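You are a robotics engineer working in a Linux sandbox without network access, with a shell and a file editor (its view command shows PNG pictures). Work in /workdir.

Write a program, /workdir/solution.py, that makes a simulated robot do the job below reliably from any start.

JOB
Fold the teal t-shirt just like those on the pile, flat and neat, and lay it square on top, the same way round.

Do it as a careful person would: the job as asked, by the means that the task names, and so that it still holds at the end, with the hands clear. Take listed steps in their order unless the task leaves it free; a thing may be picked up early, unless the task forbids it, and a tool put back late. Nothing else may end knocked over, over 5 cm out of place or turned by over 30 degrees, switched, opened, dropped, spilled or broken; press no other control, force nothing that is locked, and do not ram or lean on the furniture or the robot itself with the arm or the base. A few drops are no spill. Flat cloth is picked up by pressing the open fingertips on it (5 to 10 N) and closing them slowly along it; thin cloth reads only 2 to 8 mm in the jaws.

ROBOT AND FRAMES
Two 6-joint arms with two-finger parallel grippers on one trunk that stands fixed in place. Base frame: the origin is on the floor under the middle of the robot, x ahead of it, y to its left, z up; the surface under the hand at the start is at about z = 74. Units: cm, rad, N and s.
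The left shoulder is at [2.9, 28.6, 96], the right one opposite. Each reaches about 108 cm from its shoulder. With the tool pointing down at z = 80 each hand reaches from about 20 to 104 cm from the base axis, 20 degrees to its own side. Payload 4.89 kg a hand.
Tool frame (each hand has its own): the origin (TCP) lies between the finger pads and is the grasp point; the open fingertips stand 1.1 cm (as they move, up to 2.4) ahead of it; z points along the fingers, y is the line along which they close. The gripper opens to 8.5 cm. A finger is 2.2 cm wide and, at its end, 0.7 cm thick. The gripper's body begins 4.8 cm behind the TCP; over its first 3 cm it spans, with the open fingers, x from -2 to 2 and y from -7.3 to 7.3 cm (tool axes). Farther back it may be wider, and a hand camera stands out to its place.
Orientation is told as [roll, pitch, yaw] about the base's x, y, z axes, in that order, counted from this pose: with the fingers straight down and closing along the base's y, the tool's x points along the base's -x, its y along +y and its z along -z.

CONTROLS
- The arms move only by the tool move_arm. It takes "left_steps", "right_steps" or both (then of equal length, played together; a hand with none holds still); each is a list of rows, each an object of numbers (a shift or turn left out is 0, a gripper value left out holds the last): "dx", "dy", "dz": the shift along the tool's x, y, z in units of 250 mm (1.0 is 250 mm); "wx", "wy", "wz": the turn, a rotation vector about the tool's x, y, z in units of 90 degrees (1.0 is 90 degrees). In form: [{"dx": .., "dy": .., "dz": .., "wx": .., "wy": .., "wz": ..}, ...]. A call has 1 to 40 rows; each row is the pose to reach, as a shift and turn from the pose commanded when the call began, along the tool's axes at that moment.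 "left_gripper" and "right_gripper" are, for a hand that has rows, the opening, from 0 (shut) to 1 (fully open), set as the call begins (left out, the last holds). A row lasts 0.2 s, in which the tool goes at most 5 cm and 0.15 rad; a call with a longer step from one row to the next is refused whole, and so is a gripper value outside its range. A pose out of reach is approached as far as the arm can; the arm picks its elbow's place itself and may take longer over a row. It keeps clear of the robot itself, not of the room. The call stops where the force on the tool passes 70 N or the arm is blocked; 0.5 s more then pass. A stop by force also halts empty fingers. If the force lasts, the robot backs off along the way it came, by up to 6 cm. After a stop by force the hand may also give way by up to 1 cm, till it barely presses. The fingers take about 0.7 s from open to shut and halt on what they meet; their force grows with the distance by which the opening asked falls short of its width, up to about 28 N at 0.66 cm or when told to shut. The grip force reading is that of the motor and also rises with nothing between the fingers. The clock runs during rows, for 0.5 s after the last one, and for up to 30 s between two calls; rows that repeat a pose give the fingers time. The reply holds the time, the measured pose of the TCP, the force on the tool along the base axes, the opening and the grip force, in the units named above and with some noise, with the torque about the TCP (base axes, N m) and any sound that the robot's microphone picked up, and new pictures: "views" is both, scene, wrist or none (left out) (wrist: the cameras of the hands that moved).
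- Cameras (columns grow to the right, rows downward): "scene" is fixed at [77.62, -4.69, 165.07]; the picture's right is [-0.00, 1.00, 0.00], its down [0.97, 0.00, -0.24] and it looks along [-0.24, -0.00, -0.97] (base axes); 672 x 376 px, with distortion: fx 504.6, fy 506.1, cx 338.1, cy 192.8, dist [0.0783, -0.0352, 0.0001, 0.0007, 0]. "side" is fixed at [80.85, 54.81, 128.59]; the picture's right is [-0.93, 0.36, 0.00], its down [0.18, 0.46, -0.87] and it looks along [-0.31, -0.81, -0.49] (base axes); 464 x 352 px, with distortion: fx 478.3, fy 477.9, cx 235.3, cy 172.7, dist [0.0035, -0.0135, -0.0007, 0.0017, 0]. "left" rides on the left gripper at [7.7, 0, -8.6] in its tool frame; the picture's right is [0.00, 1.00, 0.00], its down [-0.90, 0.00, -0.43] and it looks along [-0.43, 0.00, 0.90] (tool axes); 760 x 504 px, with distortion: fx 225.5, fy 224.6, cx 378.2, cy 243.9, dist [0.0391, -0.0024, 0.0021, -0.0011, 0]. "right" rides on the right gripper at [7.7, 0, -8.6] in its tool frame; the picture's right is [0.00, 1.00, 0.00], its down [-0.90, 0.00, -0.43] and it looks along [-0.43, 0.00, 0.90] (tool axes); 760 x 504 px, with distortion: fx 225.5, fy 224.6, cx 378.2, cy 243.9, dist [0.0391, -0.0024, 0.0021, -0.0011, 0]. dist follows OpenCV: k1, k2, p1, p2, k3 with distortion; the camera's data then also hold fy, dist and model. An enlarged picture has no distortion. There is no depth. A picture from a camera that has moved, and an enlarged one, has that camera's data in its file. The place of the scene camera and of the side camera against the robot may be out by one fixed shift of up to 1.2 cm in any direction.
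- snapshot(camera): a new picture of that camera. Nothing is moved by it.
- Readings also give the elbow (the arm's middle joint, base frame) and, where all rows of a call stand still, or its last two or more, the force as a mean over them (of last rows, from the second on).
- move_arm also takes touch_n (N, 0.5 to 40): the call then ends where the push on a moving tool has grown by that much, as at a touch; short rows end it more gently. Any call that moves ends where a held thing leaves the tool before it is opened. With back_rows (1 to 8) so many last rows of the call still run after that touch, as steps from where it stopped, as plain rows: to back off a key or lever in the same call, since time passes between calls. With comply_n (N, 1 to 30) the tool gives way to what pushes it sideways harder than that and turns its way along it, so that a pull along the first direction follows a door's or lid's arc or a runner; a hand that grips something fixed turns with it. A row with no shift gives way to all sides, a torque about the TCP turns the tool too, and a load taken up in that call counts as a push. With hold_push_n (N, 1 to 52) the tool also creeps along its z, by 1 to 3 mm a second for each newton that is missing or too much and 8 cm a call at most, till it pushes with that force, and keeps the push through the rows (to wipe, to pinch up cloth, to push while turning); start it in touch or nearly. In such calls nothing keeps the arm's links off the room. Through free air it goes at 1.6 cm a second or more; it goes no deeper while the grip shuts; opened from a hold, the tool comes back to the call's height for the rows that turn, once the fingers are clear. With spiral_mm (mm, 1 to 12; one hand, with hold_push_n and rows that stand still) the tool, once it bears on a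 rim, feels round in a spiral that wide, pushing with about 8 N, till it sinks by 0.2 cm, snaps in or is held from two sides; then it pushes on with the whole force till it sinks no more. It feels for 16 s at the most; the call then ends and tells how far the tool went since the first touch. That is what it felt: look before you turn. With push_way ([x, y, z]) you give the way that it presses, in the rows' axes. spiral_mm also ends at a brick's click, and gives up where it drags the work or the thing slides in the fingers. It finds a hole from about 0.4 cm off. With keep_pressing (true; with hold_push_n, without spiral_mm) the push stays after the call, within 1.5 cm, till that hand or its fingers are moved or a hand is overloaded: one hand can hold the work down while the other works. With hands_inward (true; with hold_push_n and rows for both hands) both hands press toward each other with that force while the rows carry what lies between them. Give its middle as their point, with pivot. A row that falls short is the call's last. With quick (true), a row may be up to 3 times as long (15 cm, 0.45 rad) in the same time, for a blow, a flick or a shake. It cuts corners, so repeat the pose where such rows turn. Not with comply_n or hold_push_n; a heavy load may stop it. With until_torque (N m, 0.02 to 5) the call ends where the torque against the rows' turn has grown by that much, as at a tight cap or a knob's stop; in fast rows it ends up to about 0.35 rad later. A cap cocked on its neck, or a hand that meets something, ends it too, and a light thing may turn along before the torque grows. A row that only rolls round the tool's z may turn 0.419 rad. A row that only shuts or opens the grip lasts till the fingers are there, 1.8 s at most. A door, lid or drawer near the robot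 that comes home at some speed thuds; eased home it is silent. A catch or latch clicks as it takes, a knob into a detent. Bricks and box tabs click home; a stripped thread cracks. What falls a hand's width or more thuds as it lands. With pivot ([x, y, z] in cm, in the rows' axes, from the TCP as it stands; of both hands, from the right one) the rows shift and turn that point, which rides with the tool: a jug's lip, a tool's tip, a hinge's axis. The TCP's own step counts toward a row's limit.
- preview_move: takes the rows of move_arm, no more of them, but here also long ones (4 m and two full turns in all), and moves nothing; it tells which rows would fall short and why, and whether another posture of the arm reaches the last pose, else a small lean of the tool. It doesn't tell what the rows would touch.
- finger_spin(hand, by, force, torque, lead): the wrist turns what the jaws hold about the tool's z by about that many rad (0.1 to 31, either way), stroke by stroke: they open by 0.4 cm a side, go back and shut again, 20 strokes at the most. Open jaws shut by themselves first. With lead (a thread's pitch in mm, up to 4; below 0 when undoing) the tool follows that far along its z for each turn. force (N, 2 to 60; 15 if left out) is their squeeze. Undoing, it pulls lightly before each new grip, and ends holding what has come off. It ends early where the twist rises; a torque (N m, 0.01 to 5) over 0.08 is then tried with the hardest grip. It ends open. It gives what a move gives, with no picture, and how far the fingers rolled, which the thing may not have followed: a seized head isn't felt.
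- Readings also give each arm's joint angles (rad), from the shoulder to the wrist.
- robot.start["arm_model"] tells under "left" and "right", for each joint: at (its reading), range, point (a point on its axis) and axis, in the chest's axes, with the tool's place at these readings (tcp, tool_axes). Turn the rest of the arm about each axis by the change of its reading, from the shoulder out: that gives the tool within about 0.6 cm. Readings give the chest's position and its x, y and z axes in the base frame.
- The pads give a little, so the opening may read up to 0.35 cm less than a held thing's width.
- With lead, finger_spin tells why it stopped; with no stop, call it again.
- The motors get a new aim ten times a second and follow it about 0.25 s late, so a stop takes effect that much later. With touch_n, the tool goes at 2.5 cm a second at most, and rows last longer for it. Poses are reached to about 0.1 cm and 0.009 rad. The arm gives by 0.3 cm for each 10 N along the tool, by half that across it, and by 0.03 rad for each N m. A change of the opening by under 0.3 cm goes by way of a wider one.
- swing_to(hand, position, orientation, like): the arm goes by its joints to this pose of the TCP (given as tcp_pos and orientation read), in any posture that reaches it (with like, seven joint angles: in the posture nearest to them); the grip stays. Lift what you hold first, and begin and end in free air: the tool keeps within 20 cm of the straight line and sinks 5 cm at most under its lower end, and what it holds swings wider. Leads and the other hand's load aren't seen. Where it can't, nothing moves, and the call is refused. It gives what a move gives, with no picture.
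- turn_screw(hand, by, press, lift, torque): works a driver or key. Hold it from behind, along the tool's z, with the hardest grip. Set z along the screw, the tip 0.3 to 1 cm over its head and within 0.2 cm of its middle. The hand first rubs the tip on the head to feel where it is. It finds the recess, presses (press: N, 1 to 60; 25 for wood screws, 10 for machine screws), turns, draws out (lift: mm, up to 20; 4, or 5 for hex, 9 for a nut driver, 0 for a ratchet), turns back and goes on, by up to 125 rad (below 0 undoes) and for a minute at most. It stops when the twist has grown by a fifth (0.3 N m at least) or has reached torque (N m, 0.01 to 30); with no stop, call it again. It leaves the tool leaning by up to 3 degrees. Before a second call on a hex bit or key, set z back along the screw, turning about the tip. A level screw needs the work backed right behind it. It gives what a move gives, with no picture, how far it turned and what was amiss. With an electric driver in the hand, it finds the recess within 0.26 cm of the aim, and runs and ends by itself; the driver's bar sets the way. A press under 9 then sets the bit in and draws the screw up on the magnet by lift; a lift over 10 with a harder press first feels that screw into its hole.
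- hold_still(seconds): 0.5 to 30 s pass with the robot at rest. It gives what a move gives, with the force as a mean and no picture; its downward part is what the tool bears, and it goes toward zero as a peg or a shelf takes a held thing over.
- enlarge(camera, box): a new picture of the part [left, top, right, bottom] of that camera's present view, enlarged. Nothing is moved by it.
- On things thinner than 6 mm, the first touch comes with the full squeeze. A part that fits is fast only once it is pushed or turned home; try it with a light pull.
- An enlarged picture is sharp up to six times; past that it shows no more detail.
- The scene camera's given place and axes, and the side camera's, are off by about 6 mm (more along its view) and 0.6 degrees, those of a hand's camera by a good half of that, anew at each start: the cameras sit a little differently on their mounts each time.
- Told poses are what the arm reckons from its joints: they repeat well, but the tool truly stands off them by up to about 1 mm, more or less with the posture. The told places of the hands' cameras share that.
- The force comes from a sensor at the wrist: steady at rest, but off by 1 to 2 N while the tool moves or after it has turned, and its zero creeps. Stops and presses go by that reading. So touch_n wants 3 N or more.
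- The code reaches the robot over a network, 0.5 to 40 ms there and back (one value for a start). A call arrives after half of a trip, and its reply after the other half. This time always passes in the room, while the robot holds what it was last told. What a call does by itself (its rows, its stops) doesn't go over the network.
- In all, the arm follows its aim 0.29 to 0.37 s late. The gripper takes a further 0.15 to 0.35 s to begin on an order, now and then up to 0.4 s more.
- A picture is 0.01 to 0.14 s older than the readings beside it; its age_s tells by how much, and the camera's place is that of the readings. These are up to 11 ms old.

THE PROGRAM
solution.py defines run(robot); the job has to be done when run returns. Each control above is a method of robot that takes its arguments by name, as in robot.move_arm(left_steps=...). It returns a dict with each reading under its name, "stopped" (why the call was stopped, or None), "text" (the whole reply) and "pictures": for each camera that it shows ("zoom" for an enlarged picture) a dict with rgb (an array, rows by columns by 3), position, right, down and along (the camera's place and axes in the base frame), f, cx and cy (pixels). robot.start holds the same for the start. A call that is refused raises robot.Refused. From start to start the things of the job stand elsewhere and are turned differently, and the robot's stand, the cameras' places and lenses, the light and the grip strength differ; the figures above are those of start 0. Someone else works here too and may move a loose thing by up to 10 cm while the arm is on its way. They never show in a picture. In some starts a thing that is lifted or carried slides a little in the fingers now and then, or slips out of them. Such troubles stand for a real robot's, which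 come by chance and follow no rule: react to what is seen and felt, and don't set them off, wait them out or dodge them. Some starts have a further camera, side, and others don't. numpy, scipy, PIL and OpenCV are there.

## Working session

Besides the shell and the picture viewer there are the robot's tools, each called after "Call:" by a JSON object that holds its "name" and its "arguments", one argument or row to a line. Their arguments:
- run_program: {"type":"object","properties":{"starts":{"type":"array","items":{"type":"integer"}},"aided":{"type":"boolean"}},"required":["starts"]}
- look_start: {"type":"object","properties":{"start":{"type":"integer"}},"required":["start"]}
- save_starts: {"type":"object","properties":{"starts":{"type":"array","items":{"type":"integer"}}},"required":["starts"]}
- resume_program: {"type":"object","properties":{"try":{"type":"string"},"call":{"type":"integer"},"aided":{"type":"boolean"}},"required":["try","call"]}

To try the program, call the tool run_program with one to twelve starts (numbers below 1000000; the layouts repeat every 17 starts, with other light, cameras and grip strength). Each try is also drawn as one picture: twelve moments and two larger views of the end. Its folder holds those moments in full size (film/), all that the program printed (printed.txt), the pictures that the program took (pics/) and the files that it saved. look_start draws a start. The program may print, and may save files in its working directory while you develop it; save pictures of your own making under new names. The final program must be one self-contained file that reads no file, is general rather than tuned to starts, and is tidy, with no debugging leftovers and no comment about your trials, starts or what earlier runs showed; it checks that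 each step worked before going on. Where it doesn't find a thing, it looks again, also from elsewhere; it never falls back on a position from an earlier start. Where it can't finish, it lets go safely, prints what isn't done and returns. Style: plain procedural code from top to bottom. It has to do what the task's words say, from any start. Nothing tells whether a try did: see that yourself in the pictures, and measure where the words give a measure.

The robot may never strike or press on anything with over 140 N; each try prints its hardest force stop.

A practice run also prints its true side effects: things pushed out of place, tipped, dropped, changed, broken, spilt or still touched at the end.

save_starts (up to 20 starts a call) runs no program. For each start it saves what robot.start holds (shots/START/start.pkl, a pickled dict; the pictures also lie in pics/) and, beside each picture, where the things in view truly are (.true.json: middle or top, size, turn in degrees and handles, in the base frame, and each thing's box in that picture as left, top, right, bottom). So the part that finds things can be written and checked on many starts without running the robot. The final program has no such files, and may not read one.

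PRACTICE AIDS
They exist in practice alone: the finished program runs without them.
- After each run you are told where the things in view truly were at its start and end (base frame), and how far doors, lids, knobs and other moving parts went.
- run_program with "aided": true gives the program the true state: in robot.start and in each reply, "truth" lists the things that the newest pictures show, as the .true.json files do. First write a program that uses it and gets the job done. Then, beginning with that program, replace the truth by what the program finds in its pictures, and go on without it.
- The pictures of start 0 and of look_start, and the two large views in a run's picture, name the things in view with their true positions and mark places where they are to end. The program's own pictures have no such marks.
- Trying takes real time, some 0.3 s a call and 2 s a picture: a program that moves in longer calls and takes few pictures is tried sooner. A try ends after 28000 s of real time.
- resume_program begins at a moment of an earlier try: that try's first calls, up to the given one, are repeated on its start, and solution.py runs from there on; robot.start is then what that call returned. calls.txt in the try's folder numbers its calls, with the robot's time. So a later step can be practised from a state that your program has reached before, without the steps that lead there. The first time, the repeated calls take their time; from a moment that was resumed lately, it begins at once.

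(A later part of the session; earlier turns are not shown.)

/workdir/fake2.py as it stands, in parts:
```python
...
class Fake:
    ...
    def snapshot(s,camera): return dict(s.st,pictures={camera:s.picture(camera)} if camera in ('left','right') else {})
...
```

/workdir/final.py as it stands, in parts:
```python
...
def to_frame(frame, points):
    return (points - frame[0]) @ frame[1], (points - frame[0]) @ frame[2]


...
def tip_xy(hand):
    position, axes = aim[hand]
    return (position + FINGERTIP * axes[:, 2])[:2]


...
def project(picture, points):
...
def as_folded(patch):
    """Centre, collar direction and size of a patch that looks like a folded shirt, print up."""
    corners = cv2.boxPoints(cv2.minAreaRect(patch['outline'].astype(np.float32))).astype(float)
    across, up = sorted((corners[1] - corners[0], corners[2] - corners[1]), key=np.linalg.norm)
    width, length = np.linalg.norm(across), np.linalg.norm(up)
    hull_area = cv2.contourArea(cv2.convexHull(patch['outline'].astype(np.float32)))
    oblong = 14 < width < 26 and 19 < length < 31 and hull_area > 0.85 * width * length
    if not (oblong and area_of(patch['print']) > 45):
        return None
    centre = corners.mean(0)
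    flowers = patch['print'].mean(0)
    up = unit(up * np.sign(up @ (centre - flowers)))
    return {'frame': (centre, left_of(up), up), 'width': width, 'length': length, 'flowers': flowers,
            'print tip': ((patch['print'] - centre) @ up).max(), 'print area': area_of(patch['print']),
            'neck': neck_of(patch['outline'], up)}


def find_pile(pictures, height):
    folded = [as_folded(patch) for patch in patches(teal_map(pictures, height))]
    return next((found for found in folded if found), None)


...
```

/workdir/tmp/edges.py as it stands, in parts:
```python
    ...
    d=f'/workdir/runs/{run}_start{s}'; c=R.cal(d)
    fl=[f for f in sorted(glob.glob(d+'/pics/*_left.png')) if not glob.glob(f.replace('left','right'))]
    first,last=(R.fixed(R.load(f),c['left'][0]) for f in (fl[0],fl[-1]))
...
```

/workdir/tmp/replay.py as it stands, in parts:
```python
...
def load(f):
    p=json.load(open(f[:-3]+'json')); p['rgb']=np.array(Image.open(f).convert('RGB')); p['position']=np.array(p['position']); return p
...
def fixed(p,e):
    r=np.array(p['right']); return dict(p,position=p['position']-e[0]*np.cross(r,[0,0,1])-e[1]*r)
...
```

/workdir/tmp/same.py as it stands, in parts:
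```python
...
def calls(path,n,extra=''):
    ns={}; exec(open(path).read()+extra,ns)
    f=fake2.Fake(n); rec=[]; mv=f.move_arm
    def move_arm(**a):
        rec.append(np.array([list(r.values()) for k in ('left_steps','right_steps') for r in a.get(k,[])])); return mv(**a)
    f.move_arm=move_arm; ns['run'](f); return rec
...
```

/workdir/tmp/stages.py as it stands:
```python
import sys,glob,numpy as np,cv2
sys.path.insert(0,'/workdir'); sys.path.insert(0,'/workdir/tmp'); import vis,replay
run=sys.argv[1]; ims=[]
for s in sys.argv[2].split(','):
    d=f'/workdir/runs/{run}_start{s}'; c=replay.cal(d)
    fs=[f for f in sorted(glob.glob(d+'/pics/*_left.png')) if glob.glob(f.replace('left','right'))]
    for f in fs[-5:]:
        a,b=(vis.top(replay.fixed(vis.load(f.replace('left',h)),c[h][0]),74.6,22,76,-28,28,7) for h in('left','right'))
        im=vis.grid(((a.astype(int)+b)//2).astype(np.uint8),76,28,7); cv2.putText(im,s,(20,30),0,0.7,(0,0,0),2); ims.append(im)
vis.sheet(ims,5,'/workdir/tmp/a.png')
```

View /workdir/tmp/a.png

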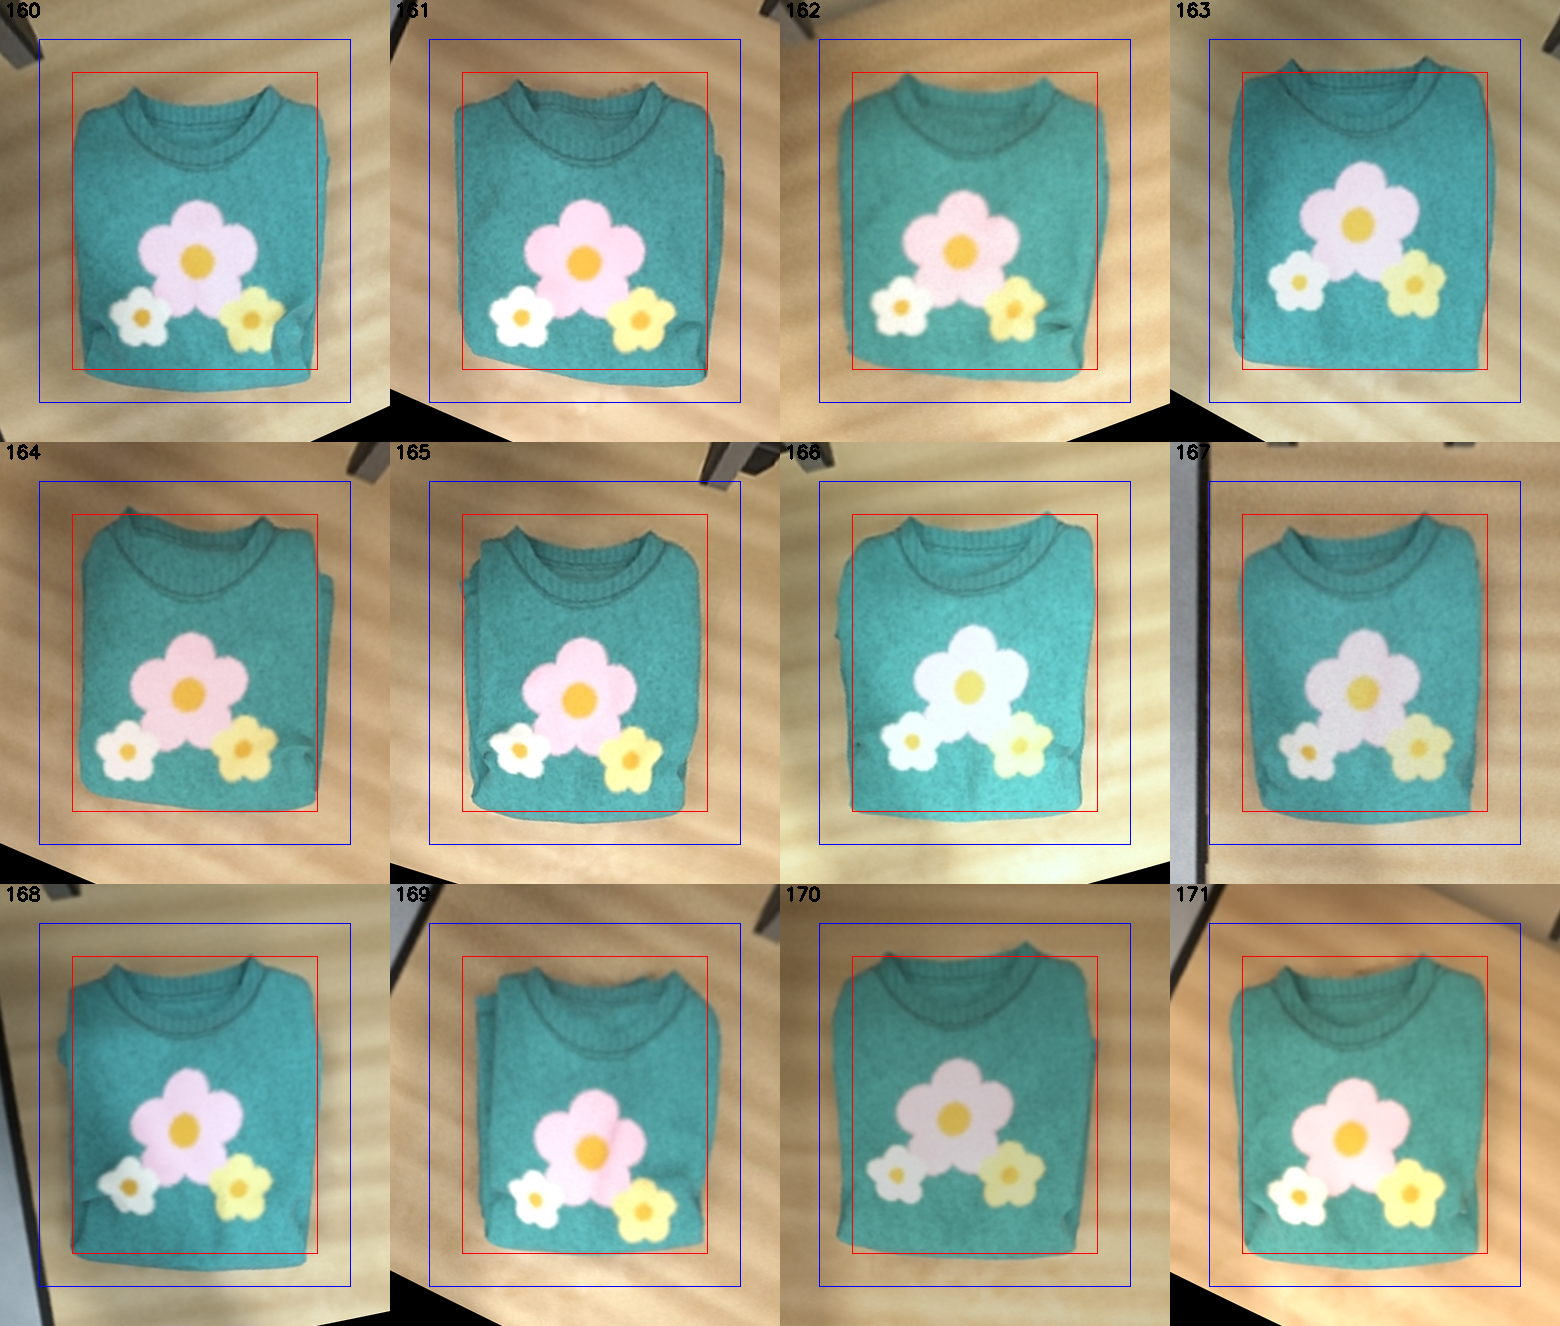

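View /workdir/runs/034_start169/film.png

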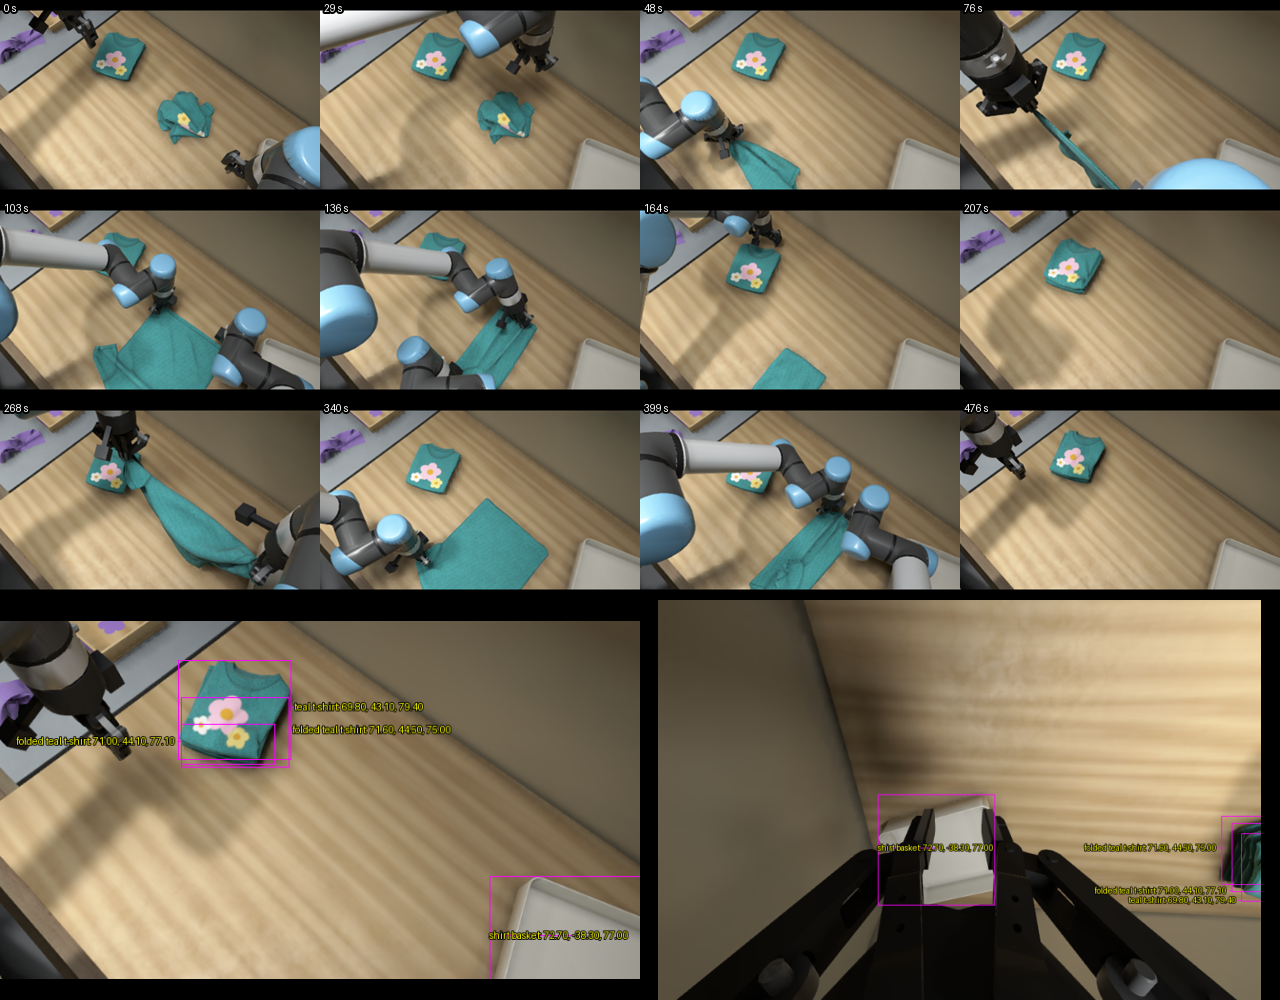

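```bash
cd /workdir && ls runs/034_start169/pics | grep png | tr '\n' ' '; echo; cat runs/034_start161/printed.txt; awk '{print $1,$2,$4}' runs/034_start161/calls.txt | tr '\n' ';' ; echo; cat > tmp/rej.py <<'E'
import sys,glob,json,numpy as np,cv2
sys.path.insert(0,'/workdir'); sys.path.insert(0,'/workdir/tmp'); import final as F, replay as R
from PIL import Image
d=sys.argv[1]; c=R.cal(d); tiles=[]
fl=[f for f in sorted(glob.glob(d+'/pics/*_left.png')) if not glob.glob(f.replace('left','right'))]
p0=None
for f in fl:
    p=R.fixed(R.load(f),c['left'][0]); e=F.find_pile([p],5.1 if p0 else 4.1)
    if not e: print(f[-12:],None); continue
    if np.linalg.norm(e['frame'][0]-p['position'][:2])>9: continue
    p0=p0 or F.find_pile([p],2.05)
    print(f[-12:],np.round([*e['frame'][0],e['width'],e['length'],e['print tip'],e['print area'],*F.to_frame(e['frame'],e['neck']),e['frame'][2]@p0['frame'][2]],2).tolist())
    K=12; v,u=np.mgrid[0:34*K,0:30*K]; P=e['frame'][0]-(u/K-15)[...,None]*p0['frame'][1]-(v/K-17)[...,None]*p0['frame'][2]
    col,row=F.project(p,np.dstack([P,np.full(u.shape,79.0)])); r=cv2.remap(p['rgb'],col,row,cv2.INTER_CUBIC); cv2.putText(r,f[-12:-9],(4,16),0,0.6,(0,0,0),2); tiles.append(r)
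print(p0['width'],p0['length'])
while len(tiles)%5: tiles.append(tiles[0]*0)
Image.fromarray(np.vstack([np.hstack(tiles[i:i+5]) for i in range(0,len(tiles),5)])).save('/workdir/tmp/a.png')
E
python3 tmp/rej.py runs/034_start169
```

```text
000_left.png 000_right.png 000_scene.png 000_side.png 001_left.png 001_right.png 006_left.png 007_left.png 007_right.png 009_left.png 009_right.png 010_left.png 010_right.png 012_left.png 012_right.png 013_left.png 013_right.png 014_left.png 014_right.png 021_right.png 030_right.png 033_left.png 033_right.png 043_left.png 043_right.png 051_left.png 051_right.png 057_left.png 057_right.png 064_left.png 064_right.png 071_left.png 071_right.png 078_left.png 084_left.png 085_left.png 085_right.png 100_left.png 102_left.png 102_right.png 103_left.png 103_right.png 114_right.png 121_left.png 129_left.png 142_left.png 144_left.png 144_right.png 152_left.png 152_right.png 159_left.png 159_right.png 165_left.png 165_right.png 170_left.png 170_right.png 176_left.png 176_right.png 182_left.png 183_left.png 183_right.png 197_left.png 206_left.png 
Done: the shirt lies folded on the pile.
1 1.9 move_arm;2 4.9 move_arm;3 6.0 move_arm;4 8.6 move_arm;5 11.0 move_arm;6 13.6 move_arm;7 17.0 move_arm;8 22.5 move_arm;9 25.9 move_arm;10 27.5 move_arm;11 29.9 move_arm;12 32.9 move_arm;13 35.4 move_arm;14 42.7 move_arm;15 44.5 move_arm;16 47.5 move_arm;17 49.2 move_arm;18 52.5 move_arm;19 54.8 move_arm;20 58.1 move_arm;21 59.6 move_arm;22 62.7 move_arm;23 64.0 move_arm;24 67.3 move_arm;25 71.6 move_arm;26 73.1 move_arm;27 76.4 move_arm;28 78.5 move_arm;29 83.2 move_arm;30 84.6 move_arm;31 88.5 move_arm;32 91.9 move_arm;33 92.8 move_arm;34 95.3 move_arm;35 96.2 move_arm;36 98.0 move_arm;37 99.5 move_arm;38 102.6 move_arm;39 106.8 move_arm;40 109.7 move_arm;41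 111.0 move_arm;42 112.5 move_arm;43 116.4 move_arm;44 120.4 move_arm;45 122.6 move_arm;46 126.5 move_arm;47 128.0 move_arm;48 131.4 move_arm;49 135.5 move_arm;50 136.6 move_arm;51 139.2 move_arm;52 140.9 move_arm;53 144.2 move_arm;54 148.4 move_arm;55 149.5 move_arm;56 155.1 move_arm;57 156.6 move_arm;58 160.9 move_arm;59 162.8 move_arm;60 164.5 move_arm;61 167.8 move_arm;62 169.0 move_arm;63 171.3 move_arm;64 176.9 move_arm;65 181.1 move_arm;66 183.0 move_arm;67 185.5 move_arm;68 188.0 move_arm;69 191.2 move_arm;70 195.9 move_arm;71 196.0 preview_move;72 199.5 move_arm;73 200.8 move_arm;74 202.4 move_arm;75 206.3 move_arm;76 210.2 move_arm;77 212.0 move_arm;78 220.7 move_arm;79 225.5 move_arm;80 227.6 move_arm;81 229.2 move_arm;82 232.7 move_arm;83 233.9 move_arm;84 236.4 move_arm;85 238.8 move_arm;
006_left.png [71.24, 44.42, 16.98, 20.32, 1.51, 79.81, 0.05, 9.93, 1.0]
078_left.png [71.23, 44.49, 16.41, 19.76, 1.49, 75.56, 0.04, 9.59, 1.0]
084_left.png [65.71, 41.69, 16.5, 19.73, 1.52, 74.75, 0.01, 9.74, 1.0]
100_left.png [65.99, 41.34, 18.8, 20.93, 1.72, 86.31, 1.04, 10.45, 1.0]
121_left.png None
182_left.png [65.61, 41.62, 16.45, 19.86, 1.42, 75.19, 0.18, 9.77, 1.0]
197_left.png [65.82, 40.93, 18.37, 21.01, 2.1, 84.38, -0.07, 10.51, 1.0]
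206_left.png [70.47, 43.27, 18.43, 21.34, 1.93, 84.5, -0.2, 10.67, 1.0]
17.82725160810389 21.534383693784385
```

View /workdir/tmp/a.png

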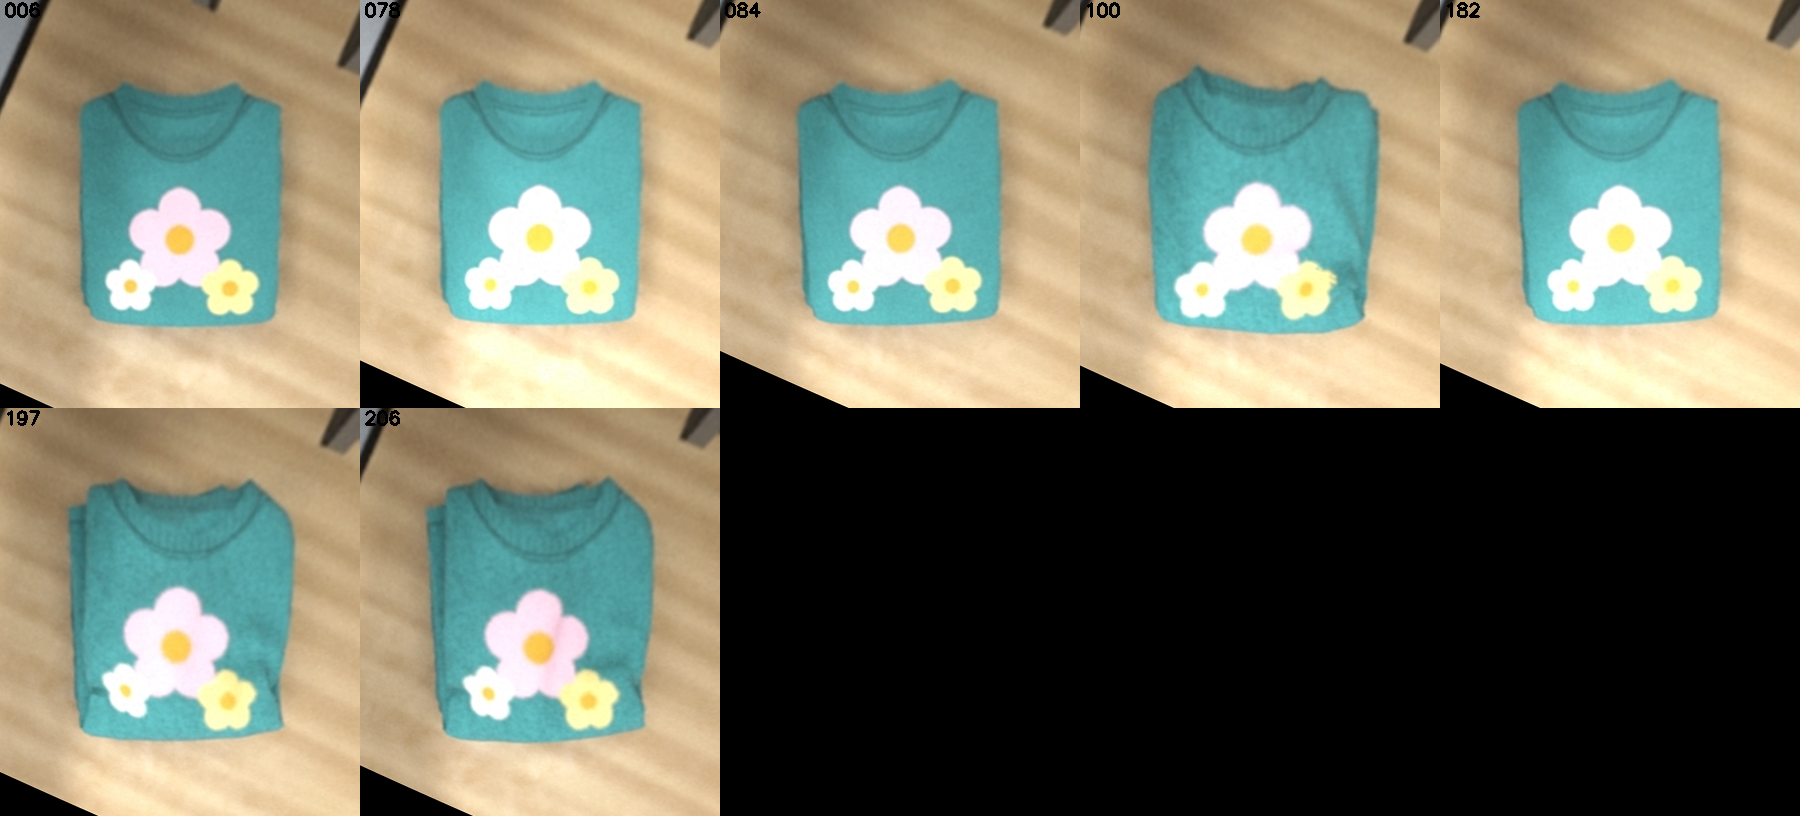

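View /workdir/runs/034_start161/film.png

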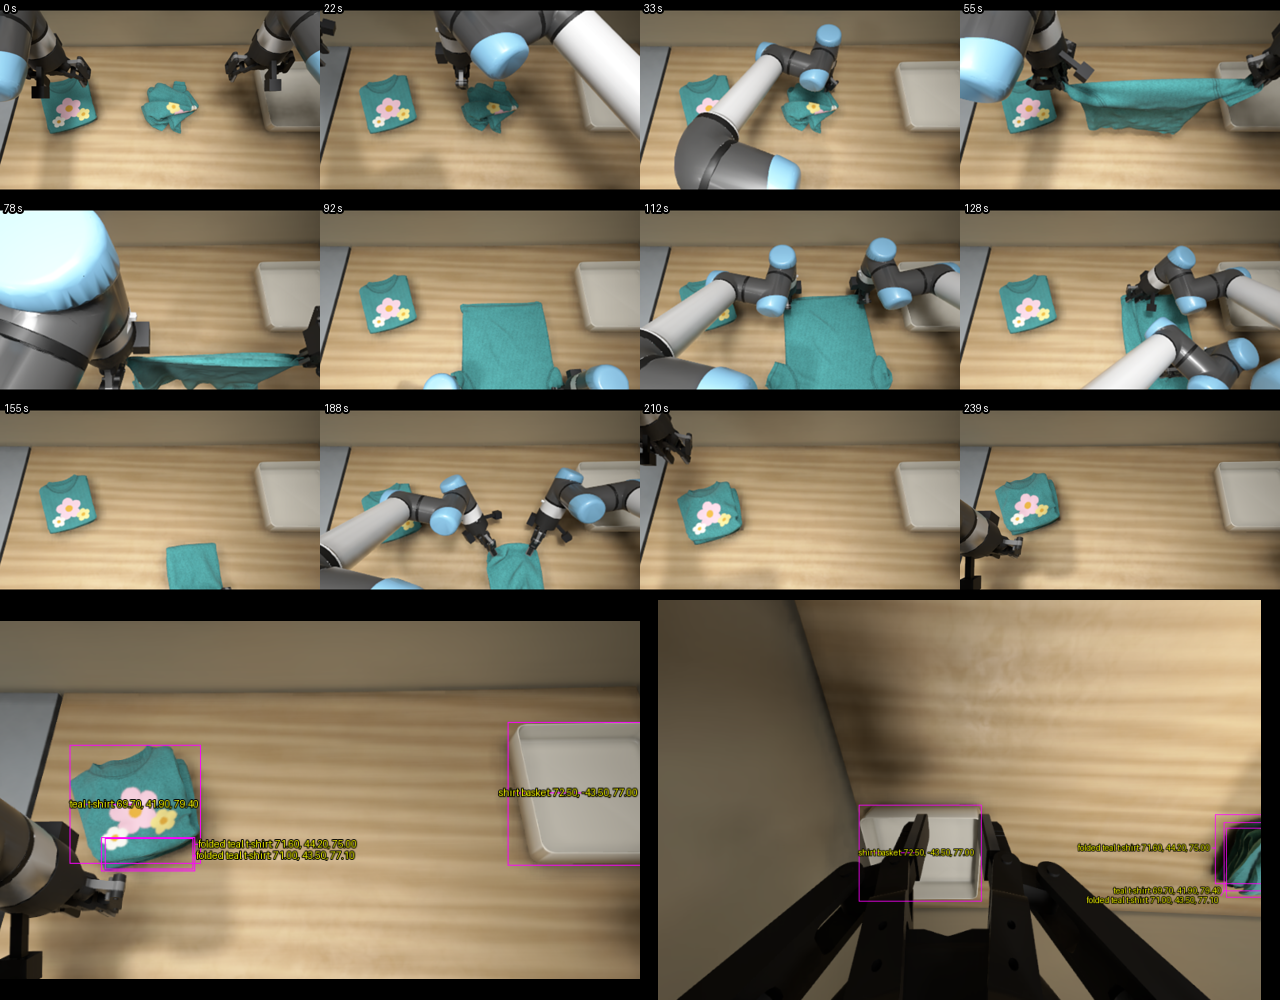

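```bash
cd /workdir && python3 - <<'E'
import numpy as np
def T(s,run='034'): return np.diff([0]+[float(l.split()[1]) for l in open(f'runs/{run}_start{s}/calls.txt') if l[0].isdigit()])
rows={s:T(s) for s in (160,161,166,167,171)}
for i in range(85): print(i+1,' '.join('%5.1f'%r[i] if i<len(r) else '     ' for r in rows.values()))
E
ls runs/034_start161/pics | grep png | tr '\n' ' '
cat > tmp/growth.py <<'E'
import sys,glob,json,numpy as np
sys.path.insert(0,'/workdir'); sys.path.insert(0,'/workdir/tmp'); import final as F, replay as R
rows=[]
for run in ('031','033','034'):
  for d in sorted(glob.glob(f'/workdir/runs/{run}_start*')):
    c=R.cal(d); fl=[f for f in sorted(glob.glob(d+'/pics/*_left.png')) if not glob.glob(f.replace('left','right'))]
    first,last=(R.fixed(R.load(f),c['left'][0]) for f in (fl[0],fl[-1]))
    p,t=F.find_pile([first],2.05),F.find_pile([first],4.1); a,b=F.find_pile([first],5.1),F.find_pile([last],5.1)
    rows.append([a['width']-p['width'],a['length']-p['length'],b['width']-p['width'],b['length']-p['length'],b['print tip']-t['print tip'],p['width'],p['length']])
A=np.array(rows); print(A.min(0).round(2),A.max(0).round(2),A.mean(0).round(2),sep='\n')
E
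echo; python3 tmp/growth.py
```

```text
1   1.9   1.9   1.9   1.8   2.1
2   2.7   3.0   2.6   2.9   3.1
3   1.1   1.1   1.0   1.0   1.0
4   2.5   2.6   2.6   2.6   2.5
5   2.3   2.4   2.3   2.1   2.2
6   2.3   2.6   2.2   2.6   2.9
7   3.4   3.4   3.4   3.3   3.5
8   5.5   5.5   5.5   5.4   5.5
9   3.4   3.4   3.3   3.4   3.2
10   1.5   1.6   1.6   1.6   1.6
11   2.6   2.4   2.4   2.3   2.3
12   2.9   3.0   3.0   2.9   2.9
13   5.7   2.5   2.3   5.6   5.6
14   7.2   7.3   7.2   7.2   7.2
15   1.9   1.8   1.9   1.8   1.9
16   2.9   3.0   3.0   2.9   2.9
17   6.3   1.7   5.7   1.6   5.6
18   3.2   3.3   3.2   3.3   3.2
19   2.1   2.3   2.3   2.1   2.4
20   3.3   3.3   3.2   3.2   3.2
21   1.5   1.5   1.5   1.2   1.4
22   3.0   3.1   3.1   3.0   3.0
23   1.4   1.3   1.3   1.5   1.3
24   3.4   3.3   3.3   3.2   3.2
25   4.2   4.3   4.2   4.2   4.2
26   1.5   1.5   1.5   1.4   1.6
27   3.4   3.3   3.5   3.4   3.4
28   2.0   2.1   1.9   1.8   2.0
29   4.6   4.7   4.6   4.6   4.6
30   1.5   1.4   1.5   1.4   1.4
31   3.8   3.9   3.9   3.8   3.9
32   3.4   3.4   3.4   3.4   3.3
33   1.7   0.9   1.9   1.4   1.4
34   0.8   2.5   0.8   0.8   0.8
35   2.2   0.9   2.0   2.0   2.1
36   1.5   1.8   1.5   1.4   1.4
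37   3.1   1.5   3.1   3.0   3.0
38   4.1   3.1   4.2   4.2   4.2
39   1.5   4.2   1.5   1.4   2.4
40   1.2   2.9   1.2   1.2   1.2
41   1.5   1.3   1.5   1.3   1.4
42   3.8   1.5   3.9   3.8   3.8
43   4.1   3.9   4.0   4.0   4.0
44   1.9   4.0   1.1   1.7   1.6
45   3.9   2.2   3.8   3.8   3.8
46   1.2   3.9   1.5   1.4   1.5
47   3.4   1.5   3.5   3.4   3.4
48   4.1   3.4   4.0   3.9   4.0
49   1.7   4.1   1.0   2.0   1.9
50   3.8   1.1   3.6   3.8   4.0
51   1.3   2.6   1.5   1.4   1.4
52   3.5   1.7   3.3   3.2   3.2
53   4.1   3.3   4.2   4.2   4.2
54   1.1   4.2   1.7   1.5   1.0
55   5.2   1.1   5.1   5.2   5.2
56   1.5   5.6   1.4   1.4   1.4
57   3.8   1.5   3.9   4.0   4.4
58   5.4   4.3   5.9   5.5   2.1
59   4.2   1.9   4.2   4.1   1.6
60   2.0   1.7   2.0   1.8   4.2
61   2.4   3.3   2.5   2.4   1.2
62   2.9   1.2   2.4   6.6   2.2
63   3.2   2.3   3.3   3.2   5.5
64   4.5   5.6   4.0   4.6   4.2
65   0.0   4.2   0.0   0.0   1.8
66   3.2   1.9   3.2   3.2   2.4
67   2.0   2.5   1.7   1.9   2.6
68   1.8   2.5   1.7   1.6   3.2
69   4.2   3.2   3.8   4.2   4.4
70   2.7   4.7   2.9   3.2   0.1
71   1.9   0.1   1.9   1.8   3.2
72   8.6   3.5   8.7   8.6   1.6
73   4.9   1.3   4.9   4.8   1.6
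74   2.2   1.6   2.2   2.2   4.1
75   2.1   3.9   2.0   1.9   3.8
76         3.9               1.6
77         1.8               8.6
78         8.7               4.8
79         4.8               2.1
80         2.1               1.5
81         1.6               4.2
82         3.5               1.2
83         1.2               2.4
84         2.5               2.7
85         2.4                  
000_left.png 000_right.png 000_scene.png 000_side.png 001_left.png 001_right.png 006_left.png 007_left.png 007_right.png 009_left.png 009_right.png 010_left.png 010_right.png 012_left.png 012_right.png 013_left.png 013_right.png 015_left.png 015_right.png 021_right.png 030_right.png 033_left.png 033_right.png 043_left.png 043_right.png 052_left.png 052_right.png 059_left.png 059_right.png 066_left.png 066_right.png 072_left.png 072_right.png 079_left.png 085_left.png 086_left.png 086_right.png 101_left.png 111_left.png 
[-1.750e+00 -1.940e+00 -1.000e-02 -2.000e-01  4.100e-01  1.783e+01
  2.153e+01]
[-1.33 -1.52  2.93  2.39  3.07 18.75 22.47]
[-1.47 -1.76  1.42  1.27  1.98 18.33 22.06]
```

```bash
cd /workdir && cat > solution.py <<'E'
def run(robot):
    print(robot.start['stopped'])
    print(robot.start['text'])
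    robot.snapshot(camera='scene')
    robot.snapshot(camera='left')
    robot.snapshot(camera='right')
E
python3 tmp/stages.py 034 161,160
```

```text
(no output)
```

Call:
{"name": "resume_program", "arguments": {
  "try": "034_start161",
  "call": 51
}}

```text
start 161: the program ran to its end; ended at 139 s after 3 calls; force stops 1, the hardest at 70 N; side effects: tee is still touched; picture: runs/035_start161/film.png
truly, at the start (base frame, cm): teal t-shirt middle [69.3, 5.8, 76.2], its own corners (two of the hem, then the upper outer ends) [[74.4, 6.5, 74.5], [72.6, 5.6, 74.2], [65.5, 11.5, 74.1], [77.7, -2.0, 74.1]], the middle of its top edge [64.5, 1.4, 74.2], 23% lying open; folded teal t-shirt middle [71.3, 43.9, 77.1], turned -70.0 degrees; folded teal t-shirt middle [72.1, 44.8, 75.0], turned -72.0 degrees; shirt basket middle [72.5, -43.5, 77.0], turned -90.0 degrees
truly, at the end (base frame, cm): teal t-shirt middle [52.3, -2.2, 74.8], its own corners (two of the hem, then the upper outer ends) [[74.3, 3.3, 75.7], [74.3, -3.9, 75.5], [42.9, -6.4, 78.3], [44.1, -6.8, 75.2]], the middle of its top edge [32.7, -3.8, 74.2], 52% lying open; shirt basket middle [72.5, -43.5, 77.0], turned -90.0 degrees
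None
clock: 139.2
left_tcp_pos: [72.47, -3.21, 76.97]
left_orientation: [-0.489, -0.004, 0.084]
left_contact_force: [-1.6, 0.6, 1.4]
left_ft_torque: [-0.01, -0.23, 0.11]
left_opening: 0.23
left_finger_force: 36.8
left_joint angles: [0.295, 0.902, 0.0, 1.393, 2.492, 1.121, 0.422]
left_elbow: [37.71, 31.61, 122.4]
right_tcp_pos: [40.19, -3.01, 77.92]
right_orientation: [-0.491, 0.004, 0.082]
right_contact_force: [1.1, -1.9, 0.2]
right_ft_torque: [0.27, 0.13, -0.07]
right_opening: 0.31
right_finger_force: 37.3
right_joint angles: [0.763, 0.578, 0.0, 1.833, 2.082, 1.944, 0.742]
right_elbow: [22.31, -25.5, 131.6]
left joints allow a turn about the tool's z of: [3.491, -2.618]
right joints allow a turn about the tool's z of: [2.269, -3.665]
chest position: [-0.0, 0.01, 95.99]
chest axes: [[1.0, 0.0002, 0.0], [-0.0002, 1.0, -0.0001], [0.0, 0.0001, 1.0]]
stops so far: 1, the hardest at 70 N
```

```bash
cd /workdir && cp final.py solution.py; ls -d runs/035*; ls runs/035*/pics | tail
```

```text
runs/035_start161
072_scene.json
072_scene.png
073_left.json
073_left.png
074_right.json
074_right.png
```

View /workdir/tmp/a.png

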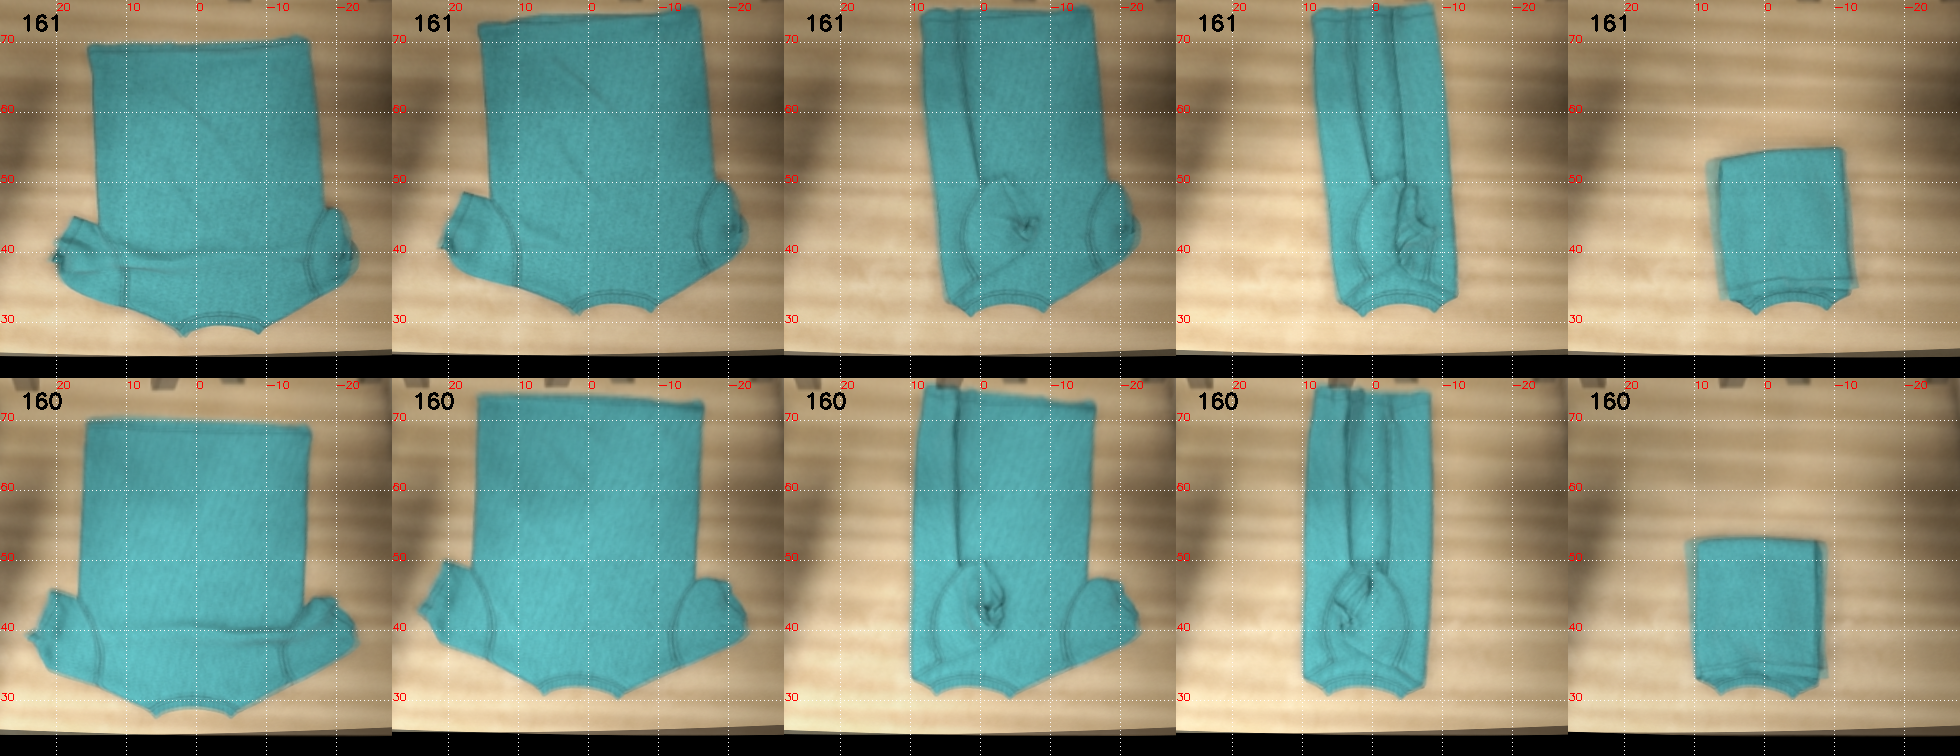

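```bash
cd /workdir; cat > solution.py <<'E'
def run(robot):
    print(robot.start['stopped'])
    print(robot.start['text'])
E
```

```text
(no output)
```

Call:
{"name": "resume_program", "arguments": {
  "try": "034_start161",
  "call": 34
}}

```text
start 161: the program ran to its end; ended at 95 s after 0 calls; force stops 1, the hardest at 70 N; side effects: tee is still touched; picture: runs/036_start161/film.png
truly, at the start (base frame, cm): teal t-shirt middle [69.3, 5.8, 76.2], its own corners (two of the hem, then the upper outer ends) [[74.4, 6.5, 74.5], [72.6, 5.6, 74.2], [65.5, 11.5, 74.1], [77.7, -2.0, 74.1]], the middle of its top edge [64.5, 1.4, 74.2], 23% lying open; folded teal t-shirt middle [71.3, 43.9, 77.1], turned -70.0 degrees; folded teal t-shirt middle [72.1, 44.8, 75.0], turned -72.0 degrees; shirt basket middle [72.5, -43.5, 77.0], turned -90.0 degrees
truly, at the end (base frame, cm): teal t-shirt middle [48.9, -0.6, 74.4], its own corners (two of the hem, then the upper outer ends) [[69.9, 16.6, 74.2], [70.9, -14.2, 74.2], [43.5, -18.2, 74.3], [39.3, 17.9, 74.3]], the middle of its top edge [29.9, -2.0, 74.2], 89% lying open; shirt basket middle [72.5, -43.5, 77.0], turned -90.0 degrees; folded teal t-shirt middle [71.3, 43.9, 77.1], turned -70.0 degrees; folded teal t-shirt middle [72.1, 44.8, 75.0], turned -72.0 degrees
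stopped in row 1 (left hand): the force on the tool passed its limit at 70 N (the readings are from after the stop); the commanded pose is now the measured one
clock: 95.3
left_tcp_pos: [36.34, 17.42, 76.65]
left_orientation: [-0.011, -0.004, 0.056]
left_contact_force: [-0.2, -5.4, -3.3]
left_mean force: [-0.87, -7.82, 9.11]
left_ft_torque: [0.73, 0.01, 0.05]
left_opening: 0.47
left_finger_force: 4.8
left_joint angles: [0.325, 0.271, 0.0, 2.477, 2.754, 1.564, 0.382]
left_elbow: [16.51, 37.71, 137.01]
right_tcp_pos: [38.17, -18.69, 76.67]
right_orientation: [-0.002, -0.003, 0.06]
right_contact_force: [-3.1, 6.8, 2.4]
right_mean force: [-3.76, 8.32, 9.5]
right_ft_torque: [-0.87, -0.46, -0.09]
right_opening: 0.35
right_finger_force: 36.6
right_joint angles: [0.284, 0.281, 0.0, 2.452, 2.737, 1.574, 0.225]
right_elbow: [17.1, -37.99, 136.8]
left joints allow a turn about the tool's z of: [3.316, -2.618]
right joints allow a turn about the tool's z of: [2.793, -3.142]
chest position: [0.01, -0.0, 95.99]
chest axes: [[1.0, 0.0, -0.0001], [0.0, 1.0, 0.0], [0.0001, 0.0, 1.0]]
stops so far: 1, the hardest at 70 N
stopped in row 1 (left hand): the force on the tool passed its limit at 70 N (the readings are from after the stop); the commanded pose is now the measured one
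```

```bash
cd /workdir && cp final.py solution.py
```

```text
(no output)
```

```bash
cd /workdir && cmp final.py solution.py && python3 - <<'E'
import numpy as np,glob
def T(d): return np.diff([0]+[float(l.split()[1]) for l in open(d+'/calls.txt') if l[0].isdigit()])
r=T('runs/031_start140'); print([(i+1,round(float(v),1)) for i,v in enumerate(r)])
r=T('runs/031_start141'); print([(i+1,round(float(v),1)) for i,v in enumerate(r)])
E
ls runs/031_start140/pics | grep png | tr '\n' ' '; ls -d runs/03[0-2]* | head -40; python3 tmp/stages.py 031 140; grep -l "passed its limit" runs/*/log.txt runs/*/printed.txt 2>/dev/null | head -30
```

```text
[(1, 1.7), (2, 3.0), (3, 1.1), (4, 2.6), (5, 2.2), (6, 2.7), (7, 3.4), (8, 5.4), (9, 3.4), (10, 1.6), (11, 2.7), (12, 2.9), (13, 0.8), (14, 5.6), (15, 7.3), (16, 1.8), (17, 3.0), (18, 1.6), (19, 3.3), (20, 2.2), (21, 3.2), (22, 1.4), (23, 3.1), (24, 1.5), (25, 3.3), (26, 4.1), (27, 1.7), (28, 3.4), (29, 2.0), (30, 4.6), (31, 1.5), (32, 3.8), (33, 3.4), (34, 0.9), (35, 0.8), (36, 2.0), (37, 0.8), (38, 2.1), (39, 1.2), (40, 2.8), (41, 4.2), (42, 1.6), (43, 1.3), (44, 1.6), (45, 3.9), (46, 4.0), (47, 1.6), (48, 2.4), (49, 1.5), (50, 3.4), (51, 4.0), (52, 1.7), (53, 2.3), (54, 3.6), (55, 4.0), (56, 1.6), (57, 3.9), (58, 1.4), (59, 3.5), (60, 4.1), (61, 1.7), (62, 4.4), (63, 1.5), (64, 4.0), (65, 1.9), (66, 1.8), (67, 3.4), (68, 1.2), (69, 2.3), (70, 5.5), (71, 4.1), (72, 1.8), (73, 2.5), (74, 2.4), (75, 3.5), (76, 4.7), (77, 0.0), (78, 3.5), (79, 1.6), (80, 1.7), (81, 4.2), (82, 3.2), (83, 1.9), (84, 8.6), (85, 4.9), (86, 2.0), (87, 1.5), (88, 3.4), (89, 1.2), (90, 2.5), (91, 2.5)]
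[(1, 1.9), (2, 2.9), (3, 1.0), (4, 2.7), (5, 2.4), (6, 2.5), (7, 3.4), (8, 5.4), (9, 3.5), (10, 1.6), (11, 2.5), (12, 2.9), (13, 2.7), (14, 7.3), (15, 1.9), (16, 2.9), (17, 1.5), (18, 3.5), (19, 2.3), (20, 3.3), (21, 1.4), (22, 3.0), (23, 1.6), (24, 3.4), (25, 4.3), (26, 1.4), (27, 3.4), (28, 1.9), (29, 4.7), (30, 1.4), (31, 3.9), (32, 3.3), (33, 2.8), (34, 0.9), (35, 2.0), (36, 1.4), (37, 2.8), (38, 4.2), (39, 1.4), (40, 1.5), (41, 1.4), (42, 3.8), (43, 4.0), (44, 1.0), (45, 3.9), (46, 1.4), (47, 3.5), (48, 4.0), (49, 1.9), (50, 3.9), (51, 1.4), (52, 3.2), (53, 4.2), (54, 1.0), (55, 4.3), (56, 1.4), (57, 4.1), (58, 5.7), (59, 4.2), (60, 1.8), (61, 2.5), (62, 3.6), (63, 3.2), (64, 4.8), (65, 0.0), (66, 3.3), (67, 1.6), (68, 1.9), (69, 4.1), (70, 3.2), (71, 1.9), (72, 8.6), (73, 4.9), (74, 2.2), (75, 2.1)]
000_left.png 000_right.png 000_scene.png 000_side.png 001_left.png 001_right.png 006_left.png 007_left.png 007_right.png 009_left.png 009_right.png 010_left.png 010_right.png 012_left.png 012_right.png 013_left.png 013_right.png 014_left.png 014_right.png 022_right.png 031_right.png 034_left.png 034_right.png 044_left.png 044_right.png 055_left.png 055_right.png 061_left.png 061_right.png 068_left.png 068_right.png 073_left.png 073_right.png 080_left.png 080_right.png 086_left.png 092_left.png 094_left.png 094_right.png 109_left.png 119_left.png runs/030_start119
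runs/030_start120
runs/030_start122
runs/030_start123
runs/030_start124
runs/030_start126
runs/030_start127
runs/030_start128
runs/030_start129
runs/030_start133
runs/030_start134
runs/030_start135
runs/031_start136
runs/031_start137
runs/031_start138
runs/031_start139
runs/031_start140
runs/031_start141
runs/031_start142
runs/031_start143
runs/031_start144
runs/031_start145
runs/031_start146
runs/031_start147
runs/032_start136
runs/006_start2/log.txt
runs/023_start46/log.txt
runs/027_start94/log.txt
runs/028_start104/log.txt
runs/028_start114/log.txt
runs/036_start161/printed.txt
```

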